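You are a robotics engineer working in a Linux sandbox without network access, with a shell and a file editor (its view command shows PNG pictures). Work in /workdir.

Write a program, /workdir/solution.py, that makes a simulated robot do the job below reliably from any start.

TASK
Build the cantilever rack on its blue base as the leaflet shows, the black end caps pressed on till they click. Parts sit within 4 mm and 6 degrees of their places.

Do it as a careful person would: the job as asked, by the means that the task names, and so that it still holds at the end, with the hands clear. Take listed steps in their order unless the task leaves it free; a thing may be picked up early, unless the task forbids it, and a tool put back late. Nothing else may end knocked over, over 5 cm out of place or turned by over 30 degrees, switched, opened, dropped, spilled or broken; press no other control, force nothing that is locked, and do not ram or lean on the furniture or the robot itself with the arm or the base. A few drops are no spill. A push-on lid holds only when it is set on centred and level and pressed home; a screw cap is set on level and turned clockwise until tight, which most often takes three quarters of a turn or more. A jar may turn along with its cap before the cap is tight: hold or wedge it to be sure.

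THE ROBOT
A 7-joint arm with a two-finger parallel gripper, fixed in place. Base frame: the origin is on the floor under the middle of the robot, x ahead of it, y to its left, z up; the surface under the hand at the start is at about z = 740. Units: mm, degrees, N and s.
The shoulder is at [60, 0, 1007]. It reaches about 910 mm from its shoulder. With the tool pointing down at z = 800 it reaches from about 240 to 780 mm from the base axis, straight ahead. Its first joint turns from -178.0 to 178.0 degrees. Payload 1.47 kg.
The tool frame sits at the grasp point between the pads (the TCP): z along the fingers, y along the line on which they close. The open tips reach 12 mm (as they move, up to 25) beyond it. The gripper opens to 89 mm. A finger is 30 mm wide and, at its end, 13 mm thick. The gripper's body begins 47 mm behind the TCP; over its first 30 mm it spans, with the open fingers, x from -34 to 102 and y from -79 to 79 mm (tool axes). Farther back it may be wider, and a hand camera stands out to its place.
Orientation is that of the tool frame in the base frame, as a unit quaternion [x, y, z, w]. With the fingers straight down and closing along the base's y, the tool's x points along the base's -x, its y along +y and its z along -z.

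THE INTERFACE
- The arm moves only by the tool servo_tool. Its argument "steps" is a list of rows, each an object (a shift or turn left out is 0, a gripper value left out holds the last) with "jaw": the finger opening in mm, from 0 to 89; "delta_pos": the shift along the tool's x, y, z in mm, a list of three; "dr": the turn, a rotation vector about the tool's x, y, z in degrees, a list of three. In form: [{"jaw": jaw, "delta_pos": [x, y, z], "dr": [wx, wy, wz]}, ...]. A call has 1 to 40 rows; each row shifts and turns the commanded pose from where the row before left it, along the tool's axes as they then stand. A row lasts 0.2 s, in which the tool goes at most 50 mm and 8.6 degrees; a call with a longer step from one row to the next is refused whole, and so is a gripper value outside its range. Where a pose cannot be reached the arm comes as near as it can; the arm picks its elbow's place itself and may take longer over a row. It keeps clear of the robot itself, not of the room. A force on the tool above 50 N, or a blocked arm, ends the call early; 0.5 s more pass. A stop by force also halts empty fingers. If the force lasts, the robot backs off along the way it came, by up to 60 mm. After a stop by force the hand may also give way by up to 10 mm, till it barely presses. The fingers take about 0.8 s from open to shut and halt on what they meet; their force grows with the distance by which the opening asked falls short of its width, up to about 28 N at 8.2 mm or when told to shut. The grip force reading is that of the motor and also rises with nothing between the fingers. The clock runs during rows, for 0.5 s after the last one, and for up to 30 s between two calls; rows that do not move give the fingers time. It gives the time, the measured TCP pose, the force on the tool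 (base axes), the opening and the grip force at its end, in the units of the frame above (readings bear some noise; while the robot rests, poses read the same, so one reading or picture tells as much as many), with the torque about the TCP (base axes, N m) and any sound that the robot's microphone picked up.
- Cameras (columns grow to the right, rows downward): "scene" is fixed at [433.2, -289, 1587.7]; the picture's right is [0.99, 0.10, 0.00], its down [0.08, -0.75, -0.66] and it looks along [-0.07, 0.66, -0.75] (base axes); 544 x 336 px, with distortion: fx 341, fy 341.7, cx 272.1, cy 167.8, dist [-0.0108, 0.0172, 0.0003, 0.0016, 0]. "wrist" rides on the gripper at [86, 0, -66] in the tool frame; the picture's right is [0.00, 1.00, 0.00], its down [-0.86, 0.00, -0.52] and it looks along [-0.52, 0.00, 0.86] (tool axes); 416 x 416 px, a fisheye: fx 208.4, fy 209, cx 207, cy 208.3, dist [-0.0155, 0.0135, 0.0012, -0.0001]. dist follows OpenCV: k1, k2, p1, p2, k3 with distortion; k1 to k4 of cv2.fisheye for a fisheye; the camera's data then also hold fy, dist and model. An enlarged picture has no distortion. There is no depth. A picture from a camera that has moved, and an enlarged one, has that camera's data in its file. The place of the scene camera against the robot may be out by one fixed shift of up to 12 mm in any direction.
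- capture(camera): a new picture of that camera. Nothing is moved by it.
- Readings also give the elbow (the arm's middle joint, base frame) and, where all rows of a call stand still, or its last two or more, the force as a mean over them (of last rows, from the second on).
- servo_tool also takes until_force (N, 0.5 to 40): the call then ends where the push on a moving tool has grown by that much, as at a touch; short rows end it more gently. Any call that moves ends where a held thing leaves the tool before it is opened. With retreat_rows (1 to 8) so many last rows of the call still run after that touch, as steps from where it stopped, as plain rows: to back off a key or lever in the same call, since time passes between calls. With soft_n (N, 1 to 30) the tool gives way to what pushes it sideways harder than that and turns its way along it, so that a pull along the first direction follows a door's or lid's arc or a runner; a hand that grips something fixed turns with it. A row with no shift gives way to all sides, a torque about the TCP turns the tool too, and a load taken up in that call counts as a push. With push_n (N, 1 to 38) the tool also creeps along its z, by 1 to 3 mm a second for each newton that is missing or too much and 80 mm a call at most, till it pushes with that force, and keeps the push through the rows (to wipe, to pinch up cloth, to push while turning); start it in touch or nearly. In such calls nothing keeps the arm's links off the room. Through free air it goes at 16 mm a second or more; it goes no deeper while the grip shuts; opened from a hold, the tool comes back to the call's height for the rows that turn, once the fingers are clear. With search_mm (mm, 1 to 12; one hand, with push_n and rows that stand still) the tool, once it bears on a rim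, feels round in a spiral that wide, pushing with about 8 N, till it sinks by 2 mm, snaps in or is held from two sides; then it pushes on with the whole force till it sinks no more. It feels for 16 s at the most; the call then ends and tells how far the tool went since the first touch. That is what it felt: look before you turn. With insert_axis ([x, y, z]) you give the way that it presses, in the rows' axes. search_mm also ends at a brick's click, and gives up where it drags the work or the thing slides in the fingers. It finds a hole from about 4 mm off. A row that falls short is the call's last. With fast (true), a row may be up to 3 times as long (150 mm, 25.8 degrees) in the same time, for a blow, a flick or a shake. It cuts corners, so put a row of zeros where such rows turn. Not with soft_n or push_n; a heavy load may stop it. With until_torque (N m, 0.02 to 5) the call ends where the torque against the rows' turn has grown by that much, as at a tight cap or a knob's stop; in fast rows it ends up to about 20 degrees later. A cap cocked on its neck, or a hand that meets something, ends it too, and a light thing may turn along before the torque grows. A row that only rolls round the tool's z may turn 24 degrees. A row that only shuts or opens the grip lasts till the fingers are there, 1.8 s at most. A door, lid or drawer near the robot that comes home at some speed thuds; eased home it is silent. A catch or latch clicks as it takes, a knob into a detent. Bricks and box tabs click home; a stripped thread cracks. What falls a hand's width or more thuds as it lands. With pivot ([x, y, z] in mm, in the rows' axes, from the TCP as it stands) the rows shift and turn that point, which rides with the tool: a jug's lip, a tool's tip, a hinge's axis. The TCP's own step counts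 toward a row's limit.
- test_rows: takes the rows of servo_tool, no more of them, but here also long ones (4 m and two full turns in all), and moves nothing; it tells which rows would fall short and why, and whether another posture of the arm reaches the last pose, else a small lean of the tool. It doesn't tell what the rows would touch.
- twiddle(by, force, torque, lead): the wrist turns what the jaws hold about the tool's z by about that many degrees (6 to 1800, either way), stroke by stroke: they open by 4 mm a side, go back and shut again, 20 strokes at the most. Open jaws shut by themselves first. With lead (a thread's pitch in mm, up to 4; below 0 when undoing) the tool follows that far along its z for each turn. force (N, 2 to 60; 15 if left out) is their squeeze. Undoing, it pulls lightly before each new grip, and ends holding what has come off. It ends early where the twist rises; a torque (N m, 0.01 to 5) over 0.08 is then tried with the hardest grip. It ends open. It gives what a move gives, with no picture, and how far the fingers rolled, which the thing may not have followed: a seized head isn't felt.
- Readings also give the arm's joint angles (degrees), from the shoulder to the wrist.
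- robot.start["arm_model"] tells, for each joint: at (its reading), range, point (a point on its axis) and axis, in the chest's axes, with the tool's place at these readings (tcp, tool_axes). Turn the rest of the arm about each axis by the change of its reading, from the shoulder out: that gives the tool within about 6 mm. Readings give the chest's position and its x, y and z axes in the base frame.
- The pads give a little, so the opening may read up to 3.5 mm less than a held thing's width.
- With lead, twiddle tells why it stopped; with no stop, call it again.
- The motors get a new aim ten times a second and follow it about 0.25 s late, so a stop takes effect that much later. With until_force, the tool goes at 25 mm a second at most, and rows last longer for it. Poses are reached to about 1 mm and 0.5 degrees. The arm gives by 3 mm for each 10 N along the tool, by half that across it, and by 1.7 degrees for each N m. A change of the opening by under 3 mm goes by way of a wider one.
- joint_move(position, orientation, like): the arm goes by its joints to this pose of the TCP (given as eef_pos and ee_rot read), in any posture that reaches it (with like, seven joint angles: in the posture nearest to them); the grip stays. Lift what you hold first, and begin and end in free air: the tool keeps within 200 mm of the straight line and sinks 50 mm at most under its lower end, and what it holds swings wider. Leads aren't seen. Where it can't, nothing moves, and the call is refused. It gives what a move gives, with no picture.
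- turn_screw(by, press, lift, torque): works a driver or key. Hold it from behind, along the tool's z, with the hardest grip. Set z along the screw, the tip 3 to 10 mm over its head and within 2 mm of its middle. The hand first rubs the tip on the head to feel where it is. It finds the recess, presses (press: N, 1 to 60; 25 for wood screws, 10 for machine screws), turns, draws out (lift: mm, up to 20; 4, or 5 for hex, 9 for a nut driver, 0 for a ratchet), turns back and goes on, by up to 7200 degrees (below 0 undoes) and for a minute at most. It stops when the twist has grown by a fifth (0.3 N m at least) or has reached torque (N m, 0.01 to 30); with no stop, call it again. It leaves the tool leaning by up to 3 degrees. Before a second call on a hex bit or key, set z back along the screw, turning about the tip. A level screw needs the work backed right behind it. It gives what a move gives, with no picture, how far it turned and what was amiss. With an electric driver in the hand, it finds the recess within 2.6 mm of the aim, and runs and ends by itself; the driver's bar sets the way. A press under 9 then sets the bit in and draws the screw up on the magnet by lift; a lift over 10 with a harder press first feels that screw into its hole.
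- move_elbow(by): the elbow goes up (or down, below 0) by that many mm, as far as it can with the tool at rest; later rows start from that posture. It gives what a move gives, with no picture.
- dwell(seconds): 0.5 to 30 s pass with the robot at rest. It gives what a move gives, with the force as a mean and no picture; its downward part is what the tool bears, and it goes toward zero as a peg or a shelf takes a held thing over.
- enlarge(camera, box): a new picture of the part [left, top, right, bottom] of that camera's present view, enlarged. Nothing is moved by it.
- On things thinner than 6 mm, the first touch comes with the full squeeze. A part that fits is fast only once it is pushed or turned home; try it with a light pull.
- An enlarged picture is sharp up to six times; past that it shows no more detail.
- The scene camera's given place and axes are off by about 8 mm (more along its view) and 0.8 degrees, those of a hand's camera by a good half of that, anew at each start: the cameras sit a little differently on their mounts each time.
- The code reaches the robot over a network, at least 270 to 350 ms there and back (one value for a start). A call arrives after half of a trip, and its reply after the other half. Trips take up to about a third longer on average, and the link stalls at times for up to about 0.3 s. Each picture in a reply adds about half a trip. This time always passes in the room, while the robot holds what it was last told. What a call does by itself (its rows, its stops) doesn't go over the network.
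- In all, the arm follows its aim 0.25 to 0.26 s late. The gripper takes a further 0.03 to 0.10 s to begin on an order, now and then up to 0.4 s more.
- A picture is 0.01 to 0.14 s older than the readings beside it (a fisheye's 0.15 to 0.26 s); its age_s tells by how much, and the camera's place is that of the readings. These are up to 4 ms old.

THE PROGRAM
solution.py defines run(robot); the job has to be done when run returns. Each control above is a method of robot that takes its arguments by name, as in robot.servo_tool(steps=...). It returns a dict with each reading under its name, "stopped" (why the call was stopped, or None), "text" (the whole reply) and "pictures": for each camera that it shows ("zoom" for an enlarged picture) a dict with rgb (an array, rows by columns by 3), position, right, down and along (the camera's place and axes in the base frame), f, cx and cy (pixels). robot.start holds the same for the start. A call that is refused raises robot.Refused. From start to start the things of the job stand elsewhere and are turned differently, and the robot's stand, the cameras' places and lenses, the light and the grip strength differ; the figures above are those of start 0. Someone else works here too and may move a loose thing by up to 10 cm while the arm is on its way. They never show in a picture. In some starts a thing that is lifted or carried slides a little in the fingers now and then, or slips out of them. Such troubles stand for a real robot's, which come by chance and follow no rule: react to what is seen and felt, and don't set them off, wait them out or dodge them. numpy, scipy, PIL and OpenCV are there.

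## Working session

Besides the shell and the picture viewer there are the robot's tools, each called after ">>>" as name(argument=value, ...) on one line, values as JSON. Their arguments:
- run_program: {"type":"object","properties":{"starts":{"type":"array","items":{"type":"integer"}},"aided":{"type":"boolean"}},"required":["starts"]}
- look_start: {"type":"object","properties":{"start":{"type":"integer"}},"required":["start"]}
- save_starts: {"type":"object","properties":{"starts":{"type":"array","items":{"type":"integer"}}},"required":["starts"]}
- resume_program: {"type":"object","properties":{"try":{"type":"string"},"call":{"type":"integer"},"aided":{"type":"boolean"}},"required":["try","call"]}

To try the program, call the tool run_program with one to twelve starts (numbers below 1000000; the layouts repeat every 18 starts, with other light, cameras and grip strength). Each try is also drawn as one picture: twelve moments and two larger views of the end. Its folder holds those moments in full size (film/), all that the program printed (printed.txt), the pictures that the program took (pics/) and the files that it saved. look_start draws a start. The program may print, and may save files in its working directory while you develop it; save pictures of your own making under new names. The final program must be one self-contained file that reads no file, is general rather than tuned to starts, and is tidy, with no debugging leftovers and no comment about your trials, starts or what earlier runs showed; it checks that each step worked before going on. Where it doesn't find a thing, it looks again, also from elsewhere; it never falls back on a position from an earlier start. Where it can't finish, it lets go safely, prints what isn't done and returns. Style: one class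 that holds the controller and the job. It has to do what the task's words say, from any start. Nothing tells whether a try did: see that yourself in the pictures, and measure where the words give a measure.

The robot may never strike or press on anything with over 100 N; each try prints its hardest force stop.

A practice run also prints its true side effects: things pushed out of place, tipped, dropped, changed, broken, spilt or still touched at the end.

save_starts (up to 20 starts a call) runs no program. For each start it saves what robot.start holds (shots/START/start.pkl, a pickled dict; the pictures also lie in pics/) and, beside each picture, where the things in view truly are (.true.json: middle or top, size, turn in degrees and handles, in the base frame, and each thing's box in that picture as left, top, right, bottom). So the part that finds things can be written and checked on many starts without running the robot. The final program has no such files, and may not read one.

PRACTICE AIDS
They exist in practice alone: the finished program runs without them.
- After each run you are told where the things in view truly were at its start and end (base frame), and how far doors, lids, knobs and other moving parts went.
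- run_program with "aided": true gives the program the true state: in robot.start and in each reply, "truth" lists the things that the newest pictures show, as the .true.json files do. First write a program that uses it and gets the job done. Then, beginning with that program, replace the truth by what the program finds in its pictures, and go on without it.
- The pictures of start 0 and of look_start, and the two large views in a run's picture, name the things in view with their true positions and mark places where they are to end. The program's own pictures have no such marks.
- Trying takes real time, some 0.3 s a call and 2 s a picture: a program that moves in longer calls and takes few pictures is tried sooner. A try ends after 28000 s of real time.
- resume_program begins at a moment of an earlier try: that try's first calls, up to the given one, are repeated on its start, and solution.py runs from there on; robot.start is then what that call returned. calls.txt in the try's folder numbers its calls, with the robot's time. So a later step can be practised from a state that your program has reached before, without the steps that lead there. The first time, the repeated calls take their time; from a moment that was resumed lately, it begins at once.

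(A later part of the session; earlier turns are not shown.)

>>> run_program(starts=[111,112,118,121], aided=true)

```text
start 111: the program ran to its end; ended at 235 s after 135 calls; force stops 0; side effects: none; picture: runs/019_start111/film.png
truly, at the start (base frame, mm): blue rack base middle [135.0, 453.0, 771.0], turned -3.0 degrees; blue upright middle [507.0, 450.0, 860.0], turned -45.0 degrees; blue upright middle [413.0, 356.0, 860.0], turned -169.0 degrees; orange arm middle [-193.0, 408.0, 763.0], turned 23.0 degrees; yellow stop pin middle [498.0, 550.0, 759.0], turned -97.0 degrees; orange arm middle [-304.0, 528.0, 750.0], turned -173.0 degrees; yellow stop pin middle [453.0, 515.0, 759.0], turned 44.0 degrees; orange arm middle [-112.0, 455.0, 774.0], turned -3.0 degrees; yellow stop pin middle [497.0, 337.0, 759.0], turned -99.0 degrees; orange arm middle [-38.0, 336.0, 750.0], turned 83.0 degrees; yellow stop pin middle [316.0, 337.0, 759.0], turned 137.0 degrees; orange arm middle [-167.0, 570.0, 774.0], turned 140.0 degrees; yellow stop pin middle [437.0, 410.0, 759.0], turned -71.0 degrees; orange arm middle [-32.0, 624.0, 763.0], turned 28.0 degrees; yellow stop pin middle [217.0, 325.0, 759.0], turned 98.0 degrees; green back tie middle [228.0, 715.0, 747.0], turned -76.0 degrees
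truly, at the end (base frame, mm): blue rack base middle [135.0, 453.0, 771.0], turned -3.0 degrees; blue upright middle [48.0, 508.0, 882.0], turned -3.0 degrees; blue upright middle [228.0, 497.0, 882.0], turned -3.0 degrees; orange arm middle [-193.0, 408.0, 763.0], turned 23.0 degrees; yellow stop pin middle [498.0, 550.0, 759.0], turned -97.0 degrees; orange arm middle [-304.0, 528.0, 750.0], turned -173.0 degrees; yellow stop pin middle [453.0, 515.0, 759.0], turned 44.0 degrees; orange arm middle [-112.0, 455.0, 774.0], turned -3.0 degrees; yellow stop pin middle [497.0, 337.0, 759.0], turned -99.0 degrees; orange arm middle [-38.0, 336.0, 750.0], turned 83.0 degrees; yellow stop pin middle [316.0, 337.0, 759.0], turned 137.0 degrees; orange arm middle [-167.0, 570.0, 774.0], turned 140.0 degrees; yellow stop pin middle [437.0, 410.0, 759.0], turned -71.0 degrees; orange arm middle [-32.0, 624.0, 763.0], turned 28.0 degrees; yellow stop pin middle [217.0, 325.0, 759.0], turned 98.0 degrees; green back tie middle [228.0, 715.0, 747.0], turned -76.0 degrees
29 real 295 cpu 20

start 112: the program ran to its end; ended at 334 s after 173 calls; force stops 0; side effects: none; picture: runs/019_start112/film.png
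truly, at the start (base frame, mm): blue rack base middle [245.0, 393.0, 771.0], turned -11.0 degrees; blue upright middle [683.0, 520.0, 860.0], turned 31.0 degrees; blue upright middle [517.0, 502.0, 878.0], turned -161.0 degrees; orange arm middle [-59.0, 323.0, 755.0], turned 99.0 degrees; yellow stop pin middle [455.0, 469.0, 759.0], turned 1.0 degrees; orange arm middle [15.0, 476.0, 765.0], turned 5.0 degrees; yellow stop pin middle [487.0, 296.0, 759.0], turned 9.0 degrees; orange arm middle [-21.0, 585.0, 755.0], turned -106.0 degrees; yellow stop pin middle [400.0, 526.0, 759.0], turned -33.0 degrees; orange arm middle [-119.0, 392.0, 750.0], turned 103.0 degrees; yellow stop pin middle [646.0, 412.0, 759.0], turned 142.0 degrees; orange arm middle [-104.0, 470.0, 750.0], turned 45.0 degrees; yellow stop pin middle [570.0, 311.0, 759.0], turned 17.0 degrees; orange arm middle [92.0, 604.0, 763.0], turned 102.0 degrees; yellow stop pin middle [397.0, 287.0, 759.0], turned -52.0 degrees; green back tie middle [412.0, 665.0, 747.0], turned -90.0 degrees
truly, at the end (base frame, mm): blue rack base middle [245.0, 393.0, 771.0], turned -11.0 degrees; blue upright middle [342.0, 426.0, 882.0], turned -11.0 degrees; blue upright middle [165.0, 459.0, 882.0], turned -11.0 degrees; orange arm middle [-59.0, 323.0, 755.0], turned 99.0 degrees; yellow stop pin middle [455.0, 469.0, 759.0], turned 1.0 degrees; orange arm middle [15.0, 476.0, 765.0], turned 5.0 degrees; yellow stop pin middle [487.0, 296.0, 759.0], turned 9.0 degrees; orange arm middle [-21.0, 585.0, 755.0], turned -106.0 degrees; yellow stop pin middle [400.0, 526.0, 759.0], turned -33.0 degrees; orange arm middle [-119.0, 392.0, 750.0], turned 103.0 degrees; yellow stop pin middle [646.0, 412.0, 759.0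], turned 142.0 degrees; orange arm middle [-104.0, 470.0, 750.0], turned 45.0 degrees; yellow stop pin middle [570.0, 311.0, 759.0], turned 17.0 degrees; orange arm middle [92.0, 604.0, 763.0], turned 102.0 degrees; yellow stop pin middle [397.0, 287.0, 759.0], turned -52.0 degrees; green back tie middle [412.0, 665.0, 747.0], turned -90.0 degrees
33 real 439 cpu 26

start 118: the program ran to its end; ended at 452 s after 225 calls; force stops 0; side effects: none; picture: runs/019_start118/film.png
truly, at the start (base frame, mm): blue rack base middle [403.0, 304.0, 771.0], turned -45.0 degrees; blue upright middle [655.0, 103.0, 860.0], turned 112.0 degrees; blue upright middle [693.0, 396.0, 860.0], turned 97.0 degrees; orange arm middle [119.0, 461.0, 770.0], turned 152.0 degrees; yellow stop pin middle [731.0, 38.0, 759.0], turned -105.0 degrees; orange arm middle [137.0, 601.0, 750.0], turned 53.0 degrees; yellow stop pin middle [703.0, 12.0, 759.0], turned 6.0 degrees; orange arm middle [242.0, 436.0, 759.0], turned 147.0 degrees; yellow stop pin middle [318.0, 212.0, 759.0], turned -103.0 degrees; orange arm middle [289.0, 625.0, 770.0], turned -7.0 degrees; yellow stop pin middle [474.0, 76.0, 759.0], turned 82.0 degrees; orange arm middle [632.0, 482.0, 750.0], turned 11.0 degrees; yellow stop pin middle [441.0, 125.0, 759.0], turned 162.0 degrees; orange arm middle [53.0, 541.0, 750.0], turned -129.0 degrees; yellow stop pin middle [396.0, 137.0, 759.0], turned -84.0 degrees; green back tie middle [479.0, 409.0, 762.0], turned -50.0 degrees
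truly, at the end (base frame, mm): blue rack base middle [403.0, 304.0, 771.0], turned -45.0 degrees; blue upright middle [502.0, 276.0, 882.0], turned -45.0 degrees; blue upright middle [375.0, 403.0, 882.0], turned -45.0 degrees; orange arm middle [119.0, 461.0, 770.0], turned 152.0 degrees; yellow stop pin middle [731.0, 38.0, 759.0], turned -105.0 degrees; orange arm middle [137.0, 601.0, 750.0], turned 53.0 degrees; yellow stop pin middle [703.0, 12.0, 759.0], turned 6.0 degrees; orange arm middle [242.0, 436.0, 759.0], turned 147.0 degrees; yellow stop pin middle [318.0, 212.0, 759.0], turned -103.0 degrees; orange arm middle [289.0, 625.0, 770.0], turned -7.0 degrees; yellow stop pin middle [474.0, 76.0, 759.0], turned 82.0 degrees; orange arm middle [632.0, 482.0, 750.0], turned 11.0 degrees; yellow stop pin middle [441.0, 125.0, 759.0], turned 162.0 degrees; orange arm middle [53.0, 541.0, 750.0], turned -129.0 degrees; yellow stop pin middle [396.0, 137.0, 759.0], turned -84.0 degrees; green back tie middle [479.0, 409.0, 762.0], turned -50.0 degrees
42 real 578 cpu 34

start 121: the program ran to its end; ended at 342 s after 198 calls; force stops 0; side effects: none; picture: runs/019_start121/film.png
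truly, at the start (base frame, mm): blue rack base middle [277.0, 412.0, 771.0], turned -1.0 degrees; blue upright middle [557.0, 466.0, 860.0], turned 159.0 degrees; blue upright middle [665.0, 439.0, 860.0], turned -164.0 degrees; orange arm middle [-104.0, 425.0, 755.0], turned 92.0 degrees; yellow stop pin middle [678.0, 288.0, 759.0], turned 169.0 degrees; orange arm middle [-52.0, 311.0, 759.0], turned 107.0 degrees; yellow stop pin middle [447.0, 661.0, 759.0], turned -71.0 degrees; orange arm middle [59.0, 310.0, 755.0], turned 78.0 degrees; yellow stop pin middle [309.0, 294.0, 759.0], turned 41.0 degrees; orange arm middle [12.0, 548.0, 762.0], turned -161.0 degrees; yellow stop pin middle [532.0, 313.0, 759.0], turned -90.0 degrees; orange arm middle [-129.0, 527.0, 750.0], turned 174.0 degrees; yellow stop pin middle [609.0, 394.0, 759.0], turned -126.0 degrees; orange arm middle [102.0, 533.0, 762.0], turned 140.0 degrees; yellow stop pin middle [366.0, 288.0, 759.0], turned -92.0 degrees; green back tie middle [271.0, 534.0, 762.0], turned -1.0 degrees
truly, at the end (base frame, mm): blue rack base middle [277.0, 412.0, 771.0], turned -1.0 degrees; blue upright middle [188.0, 464.0, 882.0], turned -2.0 degrees; blue upright middle [368.0, 459.0, 882.0], turned -1.0 degrees; orange arm middle [-104.0, 425.0, 755.0], turned 92.0 degrees; yellow stop pin middle [678.0, 288.0, 759.0], turned 169.0 degrees; orange arm middle [-52.0, 311.0, 759.0], turned 107.0 degrees; yellow stop pin middle [447.0, 661.0, 759.0], turned -71.0 degrees; orange arm middle [59.0, 310.0, 755.0], turned 78.0 degrees; yellow stop pin middle [309.0, 294.0, 759.0], turned 41.0 degrees; orange arm middle [12.0, 548.0, 762.0], turned -161.0 degrees; yellow stop pin middle [532.0, 313.0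, 759.0], turned -90.0 degrees; orange arm middle [-129.0, 527.0, 750.0], turned 174.0 degrees; yellow stop pin middle [609.0, 394.0, 759.0], turned -126.0 degrees; orange arm middle [102.0, 533.0, 762.0], turned 140.0 degrees; yellow stop pin middle [366.0, 288.0, 759.0], turned -92.0 degrees; green back tie middle [271.0, 534.0, 762.0], turned -1.0 degrees
41 real 418 cpu 27
```

```bash
cd /workdir/dev; cat > lg.sh <<'E'
#!/bin/bash
# lg.sh run pattern [width]
for d in /workdir/runs/$1*; do echo "== ${d##*/}"; grep -hE "$2" $d/log.txt | sed 's/  */ /g; s/\[ /[/g; s/ \]/]/g; s/\. / /g; s/\.\]/]/g' | cut -c1-${3:-150}; done
E
chmod +x lg.sh; ./lg.sh 019 "cap|press|felt| in |STUCK|REFUSED|ODD|SLID|END" 140 | grep -v "plan"; cat /tmp/plan.txt | cut -c1-330
```

```text
== 019_start111
33 66s grip upright SLID [-3.2 -0 -0.3 -0.5] 0.40 0.67 0.38 T[-3 -0.4 -1] tilt 1/0 G[-8 0 48]
40 79s in [0.5 -1.2 39 0.3 0.1 -0.2] [-0.1 -0.1 -2.6] stopped in row 4: 
41 90s felt [1.4 -2.3 -1.2 0.8 0.3 0.4] [1 -0.5 -1.3] stopped in row 3: it sank and bears again, or is held from two sides; 
61 130s grip upright SLID [-2.4 0.4 -1 -0.4] 0.51 0.74 0.55 T[-2.7 -0.3 -1.1] tilt 1/0 G[-7 1 48]
65 142s grip upright SLID [-1.6 0.1 2.2 -0.7] 0.43 0.59 0.33 T[-2.1 -0.1 -1.4] tilt 1/0 G[-10 1 50]
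72 157s in [0.8 -0.3 39.7 -0 0 0.2] [1 -0.2 -3.7] stopped in row 4: 
73 166s felt [1.3 -0.5 0.5 2.9 0.3 0] [-1 -1.1 -2.6] stopped in row 3: it sank and bears again, or is held from two sides; 
85 188s confirm cap [-0.2 0.5 1.1 -0 -0 -14.9] 0.7 [0.9 1] 
92 198s confirm cap [0 0.1 0.3 0 0 0.2] 0.7 [0.9 0.9] 
99 211s grip cap [-0.7 0.1 -0.7 1] 0.79 0.84 0.73 
103 224s grip cap [-1.3 0.1 -0.1 1.8] 0.69 0.81 0.70 
106 230s grip cap [-1.1 0.2 -0.4 2.3] 0.80 0.87 0.60 
109 238s grip cap [-0.7 0 -0.8 1.7] 0.80 0.86 0.66 
112 244s ODD {'heard': 'snap'}
112 244s in [0.6 -0.5 0.5 0.1 0 -0.2] [0.7 -0.5 0.8] stopped in row 6: 
113 248s press 12 [0.7 -0.1 0.5 0.4 -0.1 -0.1] [-0.3 -1.4 11.1] None None
114 253s press 18 [1 1.2 0.7 0.7 -0.1 -0.1] [-0.9 -2.7 17.1] None None
115 257s press 24 [1 1.7 0.6 1.1 -0.3 -0.1] [-0.3 -3.3 23.9] None None
116 261s press 30 [1 2.4 0.3 1.2 -0.3 -0.1] [-1.9 -5.3 29.7] None None
117 265s press 36 [1.2 2.4 -1.9 1.4 -0.4 -0.3] [-1.7 -6.1 35.1] None None
121 273s seated cap [0.9 -0.6 0.5 0.2 0.4 -0.1] 0.89 [0.9] 
135 295s search [16.9 292.2 749.5] ['cap']
135 295s END ['cap']
== 019_start112
39 83s in [-0.4 0.3 0.3 -0.2 -0.2 0.1] [0.3 0.3 -2.5] stopped in row 14:
60 131s grip upright SLID [-0.1 -0.1 0.9 2.4] 0.77 0.94 0.79 T[2.7 0.7 2.1] tilt 2/0 G[-74 -1 85]
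66 143s in [-0.5 0.3 40 0.1 -0 0.3] [0.5 -0.6 -2.2] stopped in row 4: 
67 170s felt [0.5 1 39.9 -0.1 -0.3 -0] [-0.3 -1.1 4.2] None
69 175s STUCK the upright did not go home
77 192s in [0 -0.8 39.5 0 0.1 0.2] [0.3 1.7 -2.2] stopped in row 4: 
78 215s felt [-0.3 0.2 39.1 0.1 0.3 0.2] [-1.3 -0.7 3.9] None
80 219s STUCK the upright did not go home
84 235s grip upright SLID [-8.8 0 0.8 26.2] 0.48 0.76 0.73 T[-1.9 -0.2 3] tilt 26/26 G[-38 -0 107]
87 246s grip upright SLID [2.7 0 -2.3 -1.9] 0.52 0.73 0.42 T[0.5 1.2 0.9] tilt 2/2 G[-40 -1 107]
115 312s in [0 0.3 0.1 0 -0 -0.1] [-0.1 -0.5 -1.8] stopped in row 14:
127 333s confirm cap [-0.3 1.5 0.4 0 -0 0.1] 0.6 [0.9 0.9] 
134 349s grip cap [-1.2 -0 0.1 1.6] 0.76 0.80 0.73 
138 360s grip cap [-0.8 0.3 -0.4 0.6] 0.79 0.84 0.33 
141 368s ODD {'heard': 'snap'}
141 368s in [1.2 -0.2 -0.8 0.1 0.3 0.4] [0.6 0.2 1.1] stopped in row 6: 
142 373s press 12 [1.8 0 -1 0.1 -0.2 0.4] [-0.9 -0.8 11.4] None None
143 378s press 18 [2.3 0.1 -1.2 0.1 -0.6 0.4] [-1.4 -3.4 18.9] None None
144 382s press 24 [3.7 0 -1.2 0.1 -1.1 0.3] [-2.1 -3.7 24.2] None None
145 386s press 30 [4.5 0.2 -1.7 0 -1.6 0.3] [-0.8 -3.8 29] None None
146 391s press 36 [5.2 0.2 -3.2 0 -1.6 0.3] [-1.9 -6.7 34.9] None None
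147 395s ODD {'heard': 'pop'}
150 400s seated cap [-0.2 0.8 -0.5 -0.3 0 0.1] 0.87 [0.9] 
158 412s confirm cap [-2.9 -6.2 -8.8 -0 -0 8.2] 0.02 [0.7 0.6] 
173 439s search [-354 398.2 749.5] ['cap']
173 439s END ['cap']
== 019_start118
36 75s in [0.9 0.9 -0.1 0.3 -0.1 0.1] [-0.6 -0.4 -2.2] stopped in row 14:
59 126s grip upright SLID [-1.6 0 -0 3] 0.28 0.42 0.47 T[2.7 -1.1 -1.3] tilt 3/0 G[11 1 91]
66 140s in [-0.2 0.1 40.9 -0.2 -0 -0.4] [0.3 0.9 -2.6] stopped in row 3: 
67 166s felt [-1.2 0 39.8 -0.2 -0.1 0.8] [0.9 -1.3 4.4] None
69 171s STUCK the upright did not go home
75 186s in [0 0.8 40.4 -0.1 0.1 0.1] [0.6 -0.1 -2.6] stopped in row 3: 
76 206s felt [2.5 3.5 22.8 -0.6 0.2 0.1] [-1.6 -1.4 -2.2] stopped in row 3: it sank and bears again, or is held from two sides; 
78 211s STUCK the upright did not go home
103 261s grip upright SLID [-1.9 0.3 -3.1 -2.9] 0.41 0.63 0.56 T[-2.5 -0.2 -3.9] tilt 2/0 G[-9 1 47]
107 276s grip upright SLID [10.6 0.2 -10.9 -5.3] 0.45 0.80 0.03 T[6.6 1.1 -19.3] tilt 6/2 G[-10 -1 50]
111 286s grip upright SLID [3.9 0.2 0.7 1.9] 0.48 0.80 0.02 T[15.3 1.2 -22.1] tilt 2/7 G[-14 -0 54]
120 312s in [-0.7 0.2 39.8 -0.2 0.3 0.4] [-0.2 0.1 -3.7] stopped in row 3: 
121 345s felt [-0.8 1.8 38.4 -0 0.6 0.1] [-0.6 0.1 3.8] None
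123 353s STUCK the upright did not go home
129 370s in [0.1 -0.7 37.5 -0.1 -0 0.1] [0.3 0.1 -4.2] stopped in row 4: 
130 381s felt [0.4 -1.1 -1.4 0.8 0.1 0.4] [-0.2 0.9 -3] stopped in row 3: it sank and bears again, or is held from two sides; 
142 402s confirm cap [0.7 1.1 0.7 0 -0 -0.8] 0.64 [0.9 1] 
150 418s grip cap [-0.8 -0.2 -0.6 2.6] 0.82 0.85 0.73 
153 429s grip cap [0 0 -0.8 -0.9] 0.79 0.76 0.63 
165 447s confirm cap [-0.8 1.2 0.2 -0 -0 5.7] 0.6 [1 1] 
172 462s grip cap [0.1 -0.2 -1.1 0.8] 0.79 0.83 0.61 
175 471s grip cap [-0.5 0 -0.3 0.8] 0.82 0.84 0.73 
186 491s confirm cap [0.1 -1.4 2.5 68.9 69.9 70] 0.25 [0.9 0.9] 
195 510s search [671.8 79.3 749.5] ['cap']
202 519s confirm cap [-0 -0 0.8 -0 0 0.2] 0.56 [0.9 1] 
209 530s grip cap [-0.4 -0.1 -0.7 -1.2] 0.75 0.76 0.63 
213 541s grip cap [-0.9 -0.4 -0.9 1.6] 0.75 0.81 0.73 
216 549s ODD {'heard': 'snap'}
216 549s in [-0.6 1.1 0.5 -0.1 0.1 0.2] [-0.2 -0.4 0.9] stopped in row 5: 
217 552s press 12 [-0.3 1.7 0.5 0.3 0 0.2] [-1.9 -0.1 11.6] None None
218 556s press 18 [-0.3 2.2 0.3 0.5 -0.1 0.2] [-2.8 -1.2 17.5] None None
219 561s press 24 [-0 2.9 0.1 0.9 -0.2 0.1] [-4.7 -1 25.3] None None
220 565s press 30 [0.3 2.9 -2.1 1.1 -0.2 0.1] [-4.5 -2.2 29.1] None None
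221 570s press 36 [-0 3.1 -2.5 1.2 -0.1 0.1] [-5.8 -2.6 36] None None
222 573s ODD {'heard': 'pop'}
225 578s seated cap [-0.6 -0.5 -0.4 0.2 -0.2 -0] 0.91 [1] 
225 578s END ['cap']
== 019_start121
39 81s in [-0 -0.2 -0.1 -0.1 0.3 -0.3] [-0.4 -0.8 -3.1] stopped in row 14:
61 122s grip upright SLID [6.3 -0.6 1.4 8.9] 0.56 1.11 0.48 T[9.3 -1 3.2] tilt 9/0 G[-12 0 17]
149 309s in [-0.2 -0.2 2.1 0.1 -0.1 -0.4] [0.4 1.3 -3.2] stopped in row 13:
161 328s confirm cap [-1.9 0.4 0.4 0 -0 0] 0.58 [0.9 0.9] 
169 345s grip cap [1 0.4 -1.7 1.2] 0.78 0.83 0.82 
173 357s grip cap [1 0.1 -1.9 1.7] 0.76 0.81 0.76 
176 364s ODD {'heard': 'snap'}
176 364s in [-0 0.9 -1.2 0.2 -0.3 0.3] [-0.2 -0.8 0.7] stopped in row 6: 
177 368s press 12 [0.2 1.3 -1.2 0.2 -0.3 0.3] [0.4 -1.2 11.4] None None
178 372s press 18 [1 1.7 -1.3 0.3 -0.3 0.4] [-0.9 -2.9 18.3] None None
179 376s press 24 [1.1 2.7 -1.4 0.9 -0.4 0.4] [-1.5 -3.1 25.1] None None
180 380s press 30 [1.5 3 -1.6 1.1 -0.5 0.4] [-3.2 -5.4 29.9] None None
181 386s press 36 [1.9 2.9 -2.5 1.1 -0.6 0.3] [-2.5 -6.1 36.8] None None
182 389s ODD {'heard': 'pop'}
185 394s seated cap [0.6 -0.3 -0.4 0.2 0.2 0.3] 0.89 [1] 
198 418s search [62.2 235.7 749.5] ['cap']
198 418s END ['cap']
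L9 106s regrasps 5  upr ASKEW[21] 18° 89° 
L10 49s regrasps 2  *arm[9] 0° 0° | 
L11 68s regrasps 3  *tie[33] 4° 89° |; *upr[3] 44° 44° |; *pin[3] 0° 0° | FAIL upright [[660, -376, 764]]
L12 85s regrasps 4  *arm ASKEW[16] 29° 15° |; *arm[18] 43° 60° | FAIL cap []
L13 62s regrasps 6  *tie[4] 0° 0° | 
L14 56s regrasps 4  *tie[14] 59° 30° |; *arm[1] 5° 0° | 
L15 33s regrasps 3   
L16 83s regrasps 7  *upr[3] 45° 44° |; *cap[3] 30° 29° |; *tie ASKEW[15] 14° 15° |; *arm ASKEW[16] 48° 45° |; *arm[5] 15° 15° |; *arm[7] 14° 75° |; *arm[7] 30° 30° |; *arm[19] 0° FAIL upright [[522, 336, 860], [613, 455, 762]]
L17 45s regrasps 4   
L0 27s regrasps 1   
```

```bash
cd /workdir; ls; ls dev dev/src; wc -l dev/src/*.py; cat /tmp/plan.txt | tail -40; ps aux | grep python | head
```

```text
dev
pics
runs
shots
solution.py
start0
dev:
__pycache__
base.py
build.py
dbg.py
devrun.py
dv.py
gt
gt.py
hand_data.py
hcases.py
hmatch.py
hshow.py
lay.py
lg.sh
meas.py
mont.py
plot.py
rack.py
samp.py
show.py
slips.py
sol_build.py
spy.py
src
src_ctx4
t1.py
t2.py
t3.py
t4.py
t5.py
t6.py
t7.py
t8.py
t_arm.py
t_cap.py
t_flat.py
t_ik.py
t_plan.py
t_see.py
t_view.py

dev/src:
a_geometry.py
b_shapes.py
c_robot.py
d_vision.py
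e_grasps.py
f_class.py
g_see.py
h_move.py
i_plan.py
j_act.py
k_job.py
   141 dev/src/a_geometry.py
    81 dev/src/b_shapes.py
   125 dev/src/c_robot.py
   270 dev/src/d_vision.py
   131 dev/src/e_grasps.py
    29 dev/src/f_class.py
   327 dev/src/g_see.py
   230 dev/src/h_move.py
   181 dev/src/i_plan.py
   245 dev/src/j_act.py
   130 dev/src/k_job.py
  1890 total
L9 106s regrasps 5  upr ASKEW[21] 18° 89° 
L10 49s regrasps 2  *arm[9] 0° 0° | 
L11 68s regrasps 3  *tie[33] 4° 89° |; *upr[3] 44° 44° |; *pin[3] 0° 0° | FAIL upright [[660, -376, 764]]
L12 85s regrasps 4  *arm ASKEW[16] 29° 15° |; *arm[18] 43° 60° | FAIL cap []
L13 62s regrasps 6  *tie[4] 0° 0° | 
L14 56s regrasps 4  *tie[14] 59° 30° |; *arm[1] 5° 0° | 
L15 33s regrasps 3   
L16 83s regrasps 7  *upr[3] 45° 44° |; *cap[3] 30° 29° |; *tie ASKEW[15] 14° 15° |; *arm ASKEW[16] 48° 45° |; *arm[5] 15° 15° |; *arm[7] 14° 75° |; *arm[7] 30° 30° |; *arm[19] 0° FAIL upright [[522, 336, 860], [613, 455, 762]]
L17 45s regrasps 4   
L0 27s regrasps 1   
L1 46s regrasps 5  *arm[29] 32° 14° | 
agent     5992  0.0  0.0   4320  2668 ?        S    14:47   0:00 grep python
```

```bash
cd /workdir/dev/src; cat a_geometry.py b_shapes.py c_robot.py
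```

```text
"""Build the cantilever rack on its base, in the order of the leaflet.

The wrist camera finds every part, holder and obstacle by fitting its known shape to the pictures. Each
part is then gripped in a way that suits its place in the rack (it is set down and gripped anew where it
lies badly), measured in the fingers, and fed into its place by sight and feel.

Lengths are in mm, angles in degrees and forces in N. A pose is a 4 x 4 matrix; so is a box, which maps the
cube from -1 to 1 to the space that it fills.
"""
from itertools import product
from types import SimpleNamespace

import cv2
import numpy as np
from scipy.cluster.vq import kmeans2
from scipy.linalg import block_diag
from scipy.sparse.csgraph import dijkstra
from scipy.spatial import ConvexHull
from scipy.spatial.transform import Rotation

TABLE_Z = 740.0
SHOULDER = np.array([60.0, 0.0, 1007.0])
UP = np.array([0.0, 0.0, 1.0])
CORNERS = np.array(list(product((-1.0, 1.0), repeat=3)))


# ---------------------------------------------------------------- poses and boxes

def frame(rotation=np.eye(3), position=(0, 0, 0)):
    pose = np.eye(4)
    pose[:3, :3], pose[:3, 3] = rotation, position
    return pose


def shift(x=0.0, y=0.0, z=0.0):
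    return frame(position=(x, y, z))


def turn(x=0.0, y=0.0, z=0.0):
    """The pose that turns by this rotation vector."""
    return frame(cv2.Rodrigues(np.radians([x, y, z], dtype=float))[0])


def inverse(pose):
    return np.linalg.inv(pose)


def moved(pose, points):
    return points @ np.swapaxes(pose[..., :3, :3], -1, -2) + pose[..., None, :3, 3]


def unit(vectors):
    return vectors / (np.linalg.norm(vectors, axis=-1, keepdims=True) + 1e-9)


def difference(a, b):
    """The shift and the rotation vector that take pose a to pose b, in the axes of a."""
    step = inverse(a) @ b
    return np.r_[step[:3, 3], Rotation.from_matrix(step[:3, :3]).as_rotvec(degrees=True)]


def stepped(pose, step):
    return pose @ shift(*step[:3]) @ turn(*step[3:])


def levelled(pose):
    """The same place and heading, flat on the table."""
    return shift(*pose[:2, 3], TABLE_Z) @ turn(z=np.degrees(np.arctan2(pose[1, 0], pose[0, 0])))


def azimuth(point):
    return np.degrees(np.arctan2(point[..., 1] - SHOULDER[1], point[..., 0] - SHOULDER[0]))


def radius(point):
    return np.linalg.norm(point[..., :2] - SHOULDER[:2], axis=-1)


def box(x, y, z):
    """The box that spans these ranges; a single number stands for a range about zero."""
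    spans = np.array([(-s, s) if np.isscalar(s) else s for s in (x, y, z)], float)
    return frame(np.diag(np.ptp(spans, axis=1) / 2), spans.mean(1))


def halves(boxes):
    return np.linalg.norm(boxes[..., :3, :3], axis=-2)


def box_distance(points, boxes):
    """How far each point is from each box (points by boxes); below zero inside."""
    size = halves(boxes)
    axes = boxes[:, :3, :3] / size[:, None]
    local = points @ axes.transpose(1, 0, 2).reshape(3, -1)
    out = np.abs(local.reshape(len(points), -1, 3) - np.einsum('mi,mij->mj', boxes[:, :3, 3], axes)) - size
    return np.linalg.norm(np.maximum(out, 0), axis=2) + np.minimum(out.max(2), 0)


def box_gaps(first, second):
    """The gap between the boxes of each pair, by separating axes; below zero where they overlap."""
    a, b = halves(first), halves(second)
    axes = np.swapaxes(first[:, :3, :3] / a[:, None], 1, 2)
    r = axes @ (second[:, :3, :3] / b[:, None])
    t = np.einsum('nij,nj->ni', axes, second[:, :3, 3] - first[:, :3, 3])
    q = np.abs(r)
    gap = np.maximum((np.abs(t) - a - np.einsum('nij,nj->ni', q, b)).max(1),
                     (np.abs(np.einsum('ni,nij->nj', t, r)) - b - np.einsum('ni,nij->nj', a, q)).max(1))
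    after, before = [1, 2, 0], [2, 0, 1]
    across = (np.abs(t[:, before, None] * r[:, after] - t[:, after, None] * r[:, before])
              - a[:, after, None] * q[:, before] - a[:, before, None] * q[:, after]
              - b[:, None, after] * q[:, :, before] - b[:, None, before] * q[:, :, after])
    length = np.sqrt(np.maximum(1 - r * r, 1e-9))
    return np.maximum(gap, np.where(length > 0.05, across / length, -np.inf).max((1, 2)))


def clearance(bodies, obstacles, enough):
    """The least gap between each body (a row of boxes) and the obstacles, or enough if it is wider."""
    result = np.full(len(bodies), float(enough))
    if len(bodies) == 0 or len(obstacles) == 0:
        return result
    flat = bodies.reshape(-1, 4, 4)
    centres, reach = flat[:, :3, 3], np.linalg.norm(halves(flat), axis=1) + enough
    low, high = (centres - reach[:, None]).min(0), (centres + reach[:, None]).max(0)
    extent = np.abs(obstacles[:, :3, :3]).sum(2)
    obstacles = obstacles[((obstacles[:, :3, 3] + extent > low) & (obstacles[:, :3, 3] - extent < high)).all(1)]
    for start in range(0, len(flat) if len(obstacles) else 0, 4000):
        some = slice(start, start + 4000)
        i, j = np.nonzero(box_distance(centres[some], obstacles) < reach[some, None])
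        np.minimum.at(result, (i + start) // bodies.shape[1], box_gaps(flat[i + start], obstacles[j]))
    return result


def ray_hits(origin, targets, boxes):
    """How far the ray towards each target goes before it enters each box (targets by boxes)."""
    local = inverse(boxes).astype(np.float32)
    start = local[:, :3, :3] @ origin.astype(np.float32) + local[:, :3, 3]
    pace = local[:, :3, :3] @ unit(targets - origin).T.astype(np.float32)
    pace[np.abs(pace) < 1e-9] = 1e-9
    middle, half = -start[..., None] / pace, 1 / np.abs(pace)
    enter, leave = (middle - half).max(1), (middle + half).min(1)
    return np.where((enter < leave) & (enter > 0), enter, np.inf).T


# ---------------------------------------------------------------- the things of the job

GREY, BLUE, GREEN, ORANGE, YELLOW, BLACK, WOOD, OTHER, PRINT, HIDDEN, CLAIMED = range(11)


def piece(colour, x, y, z, bevel=(0, 0), rounding=0.0, circular=False):
    """A convex piece: a box or an upright cylinder, with rounded edges or a bevel below and above."""
    bounds = box(x, y, z)
    size = halves(bounds) - rounding
    angles = np.arange(12) * np.pi / 6
    ring = 1.02 * np.c_[np.cos(angles), np.sin(angles)] if circular else CORNERS[::2, :2]
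    levels = {(-size[2], bevel[0]), (bevel[0] - size[2], 0), (size[2] - bevel[1], 0), (size[2], bevel[1])}
    vertices = np.vstack([np.c_[ring * (size[:2] - inset), np.full(len(ring), h)] for h, inset in levels])
    return SimpleNamespace(colour=colour, box=bounds, rounding=rounding, vertices=vertices + bounds[:3, 3])


def shape(pieces, spacing, count=1, blunt=0.05):
    """Points along the edges, on the faces and inside of a thing, by which it is matched to pictures."""
    boxes = np.array([p.box for p in pieces])
    edges, faces = [], []
    random = np.random.default_rng(0)
    for number, part in enumerate(pieces):
        hull = ConvexHull(part.vertices)
        for corners, neighbours, plane in zip(hull.points[hull.simplices], hull.neighbors, hull.equations):
            area = np.linalg.norm(np.cross(corners[1] - corners[0], corners[2] - corners[0])) / 2
            mix = random.dirichlet((1, 1, 1), int(np.ceil(area / (1.5 * spacing) ** 2)))
            faces += [np.r_[m @ corners, plane[:3], area / len(mix), number] for m in mix]
            for k, other in enumerate(hull.equations[neighbours]):
                if plane[:3] @ other[:3] < 0.999 and tuple(plane) < tuple(other):
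                    a, b = corners[k - 1], corners[k - 2]
                    n = max(1, round(np.linalg.norm(b - a) / spacing))
                    edges += [np.r_[a + (b - a) * (i + 0.5) / n, unit(b - a), plane[:3], other[:3], number]
                              for i in range(n)]
    edges, faces = np.array(edges), np.array(faces)
    colours = np.array([p.colour for p in pieces])
    volumes = halves(boxes).prod(1) * (colours == colours[0])
    owners = random.choice(len(pieces), 400, p=volumes ** 0.7 / (volumes ** 0.7).sum())
    inside = moved(boxes[owners], random.uniform(-0.7, 0.7, (400, 1, 3)))[:, 0]
    corners = moved(boxes, CORNERS).reshape(-1, 3)
    return SimpleNamespace(
        count=count, blunt=blunt, boxes=boxes, colours=colours, corners=corners, inside=inside,
        vertices=np.vstack([p.vertices for p in pieces]), rounding=np.array([p.rounding for p in pieces]),
        centre=volumes @ boxes[:, :3, 3] / volumes.sum(), reach=np.linalg.norm(corners, axis=1).max(),
        edge=edges[:, :3], tangent=edges[:, 3:6], sides=edges[:, 6:12].reshape(-1, 2, 3),
        edge_piece=edges[:, 12].astype(int),
        face=faces[:, :3], normal=faces[:, 3:6], area=faces[:, 6], face_piece=faces[:, 7].astype(int))


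SPIGOTS = (-90, 90)
FRONT_POCKETS = (-80, -2, 76)
BACK_POCKETS = (-60, 40)
SHAPES = {
    'base': shape([piece(BLUE, (x - 16, x + 16), 80, (0, 22), rounding=1.5) for x in SPIGOTS]
                  + [piece(BLUE, 76, (y - 12.5, y + 12.5), (0, 21.3), rounding=1.5) for y in (-50, 50)]
                  + [piece(GREY, (x - 10, x + 10), (40, 60), (22, 62), bevel=(0, 2)) for x in SPIGOTS], 7),
    'upright': shape([piece(BLUE, 12.5, 12.5, 120)]
                     + [piece(GREY, 12, (-23, -12.5), (z - 26, z)) for z in FRONT_POCKETS]
                     + [piece(GREY, 12, (12.5, 23), (z - 26, z)) for z in BACK_POCKETS], 5, count=2),
    'tie': shape([piece(GREEN, 100, 7.5, (5.5, 20.5))]
                 + [piece(GREEN, (x - 8, x + 8), (-7.5, -1.5), (-20.5, 5.5), bevel=(1.5, 0)) for x in SPIGOTS],
                 4, count=2, blunt=0.24),
    'arm': shape([piece(ORANGE, 10, (-49, 49), (3, 23)),
                  piece(ORANGE, 8, (43, 49), (-23, 3), bevel=(1.5, 0))], 3, count=6, blunt=0.17),
    'pin': shape([piece(YELLOW, 7, 7, (-3, 19), bevel=(0, 1.5), circular=True),
                  piece(YELLOW, 4, 4, (-19, -3), bevel=(1.5, 0), circular=True)], 2.5, count=6),
    'cap': shape([piece(BLACK, 12.5, 12.5, (-2.5, 9.5), bevel=(0, 2)),
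                  piece(BLACK, 10, 10, (-9.5, -2.5), bevel=(1, 0))], 2.5, count=2),
    'arm holder': shape([piece(WOOD, 85, 135, (0, 8))]
                        + [piece(WOOD, 85, (y - 4, y + 4), (8, 36.5)) for y in (-77.2, -29.2, 57.8, 105.8)], 9),
    'tie holder': shape([piece(WOOD, 70, 48, (0, 8))]
                        + [piece(WOOD, (x - 5, x + 5), 48, (8, 27.5)) for x in (-55, 55)], 6),
    'upright holder': shape([piece(WOOD, 85, 45, (0, 18))]
                            + [piece(WOOD, (x - 9, x + 9), 9, (18, 36)) for x in (-42, 42)], 6),
    'pin holder': shape([piece(WOOD, 65, 45, (0, 22))], 6),
    'leaflet': shape([piece(PRINT, 210, (0, 297), (-3, 0))], 12),
}
LEAFLET_LEAN = shift(z=5) @ turn(x=60)
LEAFLET_BACK = inverse(LEAFLET_LEAN) @ np.array([box(210, (30 * k + 10, 190), (0, 52 * k + 10)) for k in range(1, 5)])
PARTS = ('upright', 'tie', 'arm', 'pin', 'cap')


# ---------------------------------------------------------------- the robot

JOINT_POINTS = np.array([[60, 0, 1007], [60, 0, 1007], [60, 0, 1300], [112.5, 0, 1300],
                         [35, 0, 1642.5], [35, 0, 1642.5], [-41, 0, 1739.5]])
TOOL_AT_ZERO = shift(-41, 0, 1889.25) @ turn(z=180)
JOINT_LOW = np.array([-175, -116, -175, -3, -175, -95, -175.0])
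JOINT_HIGH = np.array([175, 118, 175, 171, 175, 178, 175.0])
LINKS = ((2, box((5, 165), 70, (1130, 1355))), (3, box((15, 162), (-120, 0), (1250, 1430))),
         (3, box((-12, 82), 47, (1350, 1530))), (4, box((-8, 78), (-108, 0), (1500, 1686))),
         (4, box((-8, 78), (0, 66), (1580, 1686))), (5, box((-84, 35), 48, (1595, 1712))))
POLE = box((-121, -69), (149, 201), (TABLE_Z, 1900))
COLUMN = box((-5, 125), 65, (TABLE_Z, 1070))
TABLE = box(600, 350, (0, 2 * TABLE_Z))
GROUND = box(1500, 1500, (TABLE_Z - 200, TABLE_Z))
CAMERA = shift(86.4, 0, -66.3) @ turn(y=-31.165) @ turn(z=90)
HAND = np.array([box(25, 51, (-75, -47)), box(38, 50, (-155, -75)), box(6, 80, (-90, -45)),
                 box((-54, -30), 17, (-122, -85)), shift(91, 0, -83) @ turn(y=-31) @ box(12.5, 12.5, 12.5),
                 shift(57, 0, -110) @ turn(y=-33) @ box(30, 5, 5), box(52, 52, (-190, -155))])
WIDE_OPEN = 88.0


def fingertip(gap):
    """How far the fingers reach beyond the tool's origin at this opening."""
    return np.sqrt(55 ** 2 - (gap / 2 - 9) ** 2) - 29.7


def fingers(gap, stroke=0.0):
    """The boxes of both fingers in the tool's frame, from the tips back, as they shut by this stroke."""
    tip = max(fingertip(gap), fingertip(gap - stroke))
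    steps = ((7.5, 10, 0), (12, 25, 10), (17, 42, 25), (31, 72, 42))
    return np.array([box(16, sorted((side * (gap - stroke) / 2, side * (gap / 2 + thick))), (tip - back, tip - front))
                     for thick, back, front in steps for side in (-1, 1)])


def link_poses(joints):
    """For each row of joint angles, how each of the seven links has moved from the zero posture."""
    angles = np.radians(joints)
    steps = np.tile(np.eye(4), (len(joints), 7, 1, 1))
    for k in range(7):
        i, j = (2, 0) if k % 2 else (0, 1)
        steps[:, k, i, i] = steps[:, k, j, j] = np.cos(angles[:, k])
        steps[:, k, j, i] = np.sin(angles[:, k])
        steps[:, k, i, j] = -steps[:, k, j, i]
        steps[:, k, :3, 3] = JOINT_POINTS[k] - steps[:, k, :3, :3] @ JOINT_POINTS[k]
        if k:
            steps[:, k] = steps[:, k - 1] @ steps[:, k]
    return steps


def tool_poses(joints):
    return link_poses(joints)[:, 6] @ TOOL_AT_ZERO


def link_boxes(joints):
    links = link_poses(joints)
    return np.stack([links[:, k] @ bounds for k, bounds in LINKS], axis=1)


def solve_joints(targets, joints, rounds=14):
    """Joint angles for these tool poses near the given ones, and whether each pose is reached."""
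    joints = np.array(joints, float)
    freedom = np.array([1, 1, 0.15, 1, 1, 1, 1])
    for _ in range(rounds):
        links = link_poses(joints)
        tool = links[:, 6] @ TOOL_AT_ZERO
        twist = np.cross(tool[:, :3, :3], targets[:, :3, :3], axis=1).sum(2) / 2
        error = np.c_[targets[:, :3, 3] - tool[:, :3, 3], 200 * twist]
        axes = np.stack([links[:, k, :3, 1 if k % 2 else 2] for k in range(7)], axis=1)
        pivots = np.einsum('nkij,kj->nki', links[:, :, :3, :3], JOINT_POINTS) + links[:, :, :3, 3]
        jacobian = np.concatenate([np.cross(axes, tool[:, None, :3, 3] - pivots), 200 * axes], axis=2)
        jacobian *= freedom[:, None]
        square = np.swapaxes(jacobian, 1, 2) @ jacobian + 30 * np.eye(6)
        step = np.degrees(jacobian @ np.linalg.solve(square, error[..., None]))[..., 0] * freedom
        joints += step * np.minimum(1, 25 / (np.abs(step).max(1, keepdims=True) + 1e-9))
    error = tool_poses(joints) - targets
    joints[:, ::2] = (joints[:, ::2] + 180) % 360 - 180
    return joints, (np.abs(error[:, :3, 3]).max(1) < 0.5) & (np.abs(error[:, :3, :3]).max((1, 2)) < 0.005)


def first_guess(targets, swing):
    """Rough joint angles for tool poses, with the elbow swung aside."""
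    joints = np.zeros((len(targets), 7))
    wrist = targets[:, :3, 3] - 247 * targets[:, :3, 2]
    offset = -76 * unit(np.cross(targets[:, :3, 2], turn(z=90)[:3, :3].dot((wrist - SHOULDER).T).T))
    for _ in range(3):
        centre = wrist - offset
        span = np.clip(np.linalg.norm(centre - SHOULDER, axis=1), 120, 640)
        joints[:, 3] = 180 - np.degrees(np.arccos((297.7 ** 2 + 351.2 ** 2 - span ** 2) / (2 * 297.7 * 351.2))) + 22.9
        joints[:, [0, 1, 4, 5, 6]], joints[:, 2] = 0, swing
        reach = moved(link_poses(joints)[:, 3], JOINT_POINTS[4:5])[:, 0] - SHOULDER
        rise = np.clip((centre[:, 2] - SHOULDER[2]) / np.hypot(reach[:, 0], reach[:, 2]), -1, 1)
        joints[:, 1] = np.degrees(np.arccos(rise) - np.arctan2(reach[:, 0], reach[:, 2]))
        joints[:, 0] = azimuth(centre) - azimuth(moved(link_poses(joints)[:, 3], JOINT_POINTS[4:5])[:, 0])
        r = np.swapaxes(link_poses(joints)[:, 3, :3, :3], 1, 2) @ targets[:, :3, :3] @ TOOL_AT_ZERO[:3, :3].T
        joints[:, 4] = np.degrees(np.arctan2(r[:, 1, 2], r[:, 0, 2]))
        joints[:, 5] = np.degrees(np.arccos(np.clip(r[:, 2, 2], -1, 1)))
        joints[:, 6] = np.degrees(np.arctan2(r[:, 2, 1], -r[:, 2, 0]))
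        offset = -76 * link_poses(joints)[:, 5, :3, 0]
    return joints


def awkwardness(joints):
    """A cost for postures near the joints' limits or near a straight elbow or wrist; infinite too near."""
    spare = np.minimum(joints - JOINT_LOW, JOINT_HIGH - joints).min(1)
    cost = (np.maximum(30 - spare, 0) / 12) ** 2 + (np.maximum(55 - joints[:, 3], 0) / 15) ** 2
    cost += (np.maximum(22 - joints[:, 5], 0) / 12) ** 2 + (joints[:, 2] / 45) ** 2
    cost += (np.maximum(-35 - joints[:, 1], 0) / 15) ** 2 + (joints[:, 4] / 150) ** 2
    return np.where((spare > 7) & (joints[:, 3] > 30) & (joints[:, 5] > 4), cost, np.inf)


def postures(targets):
    """The most comfortable joint angles for each tool pose, and their cost."""
    best, cost = np.zeros((len(targets), 7)), np.full(len(targets), np.inf)
    reachable = np.linalg.norm(targets[:, :3, 3] - 247 * targets[:, :3, 2] - SHOULDER, axis=1) < 725
    for swing in (0, 20, -20, 40, -40, 60, -60):
        todo = np.flatnonzero(reachable & (cost > 0.5 + (swing / 45) ** 2))
        if len(todo):
            joints, reached = solve_joints(targets[todo], first_guess(targets[todo], swing), 10)
            price = np.where(reached, awkwardness(joints), np.inf)
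            price += np.maximum(45 - clearance(link_boxes(joints), POLE[None], 45), 0) / 5
            better = price < cost[todo]
            best[todo[better]], cost[todo[better]] = joints[better], price[better]
    return best, cost
```

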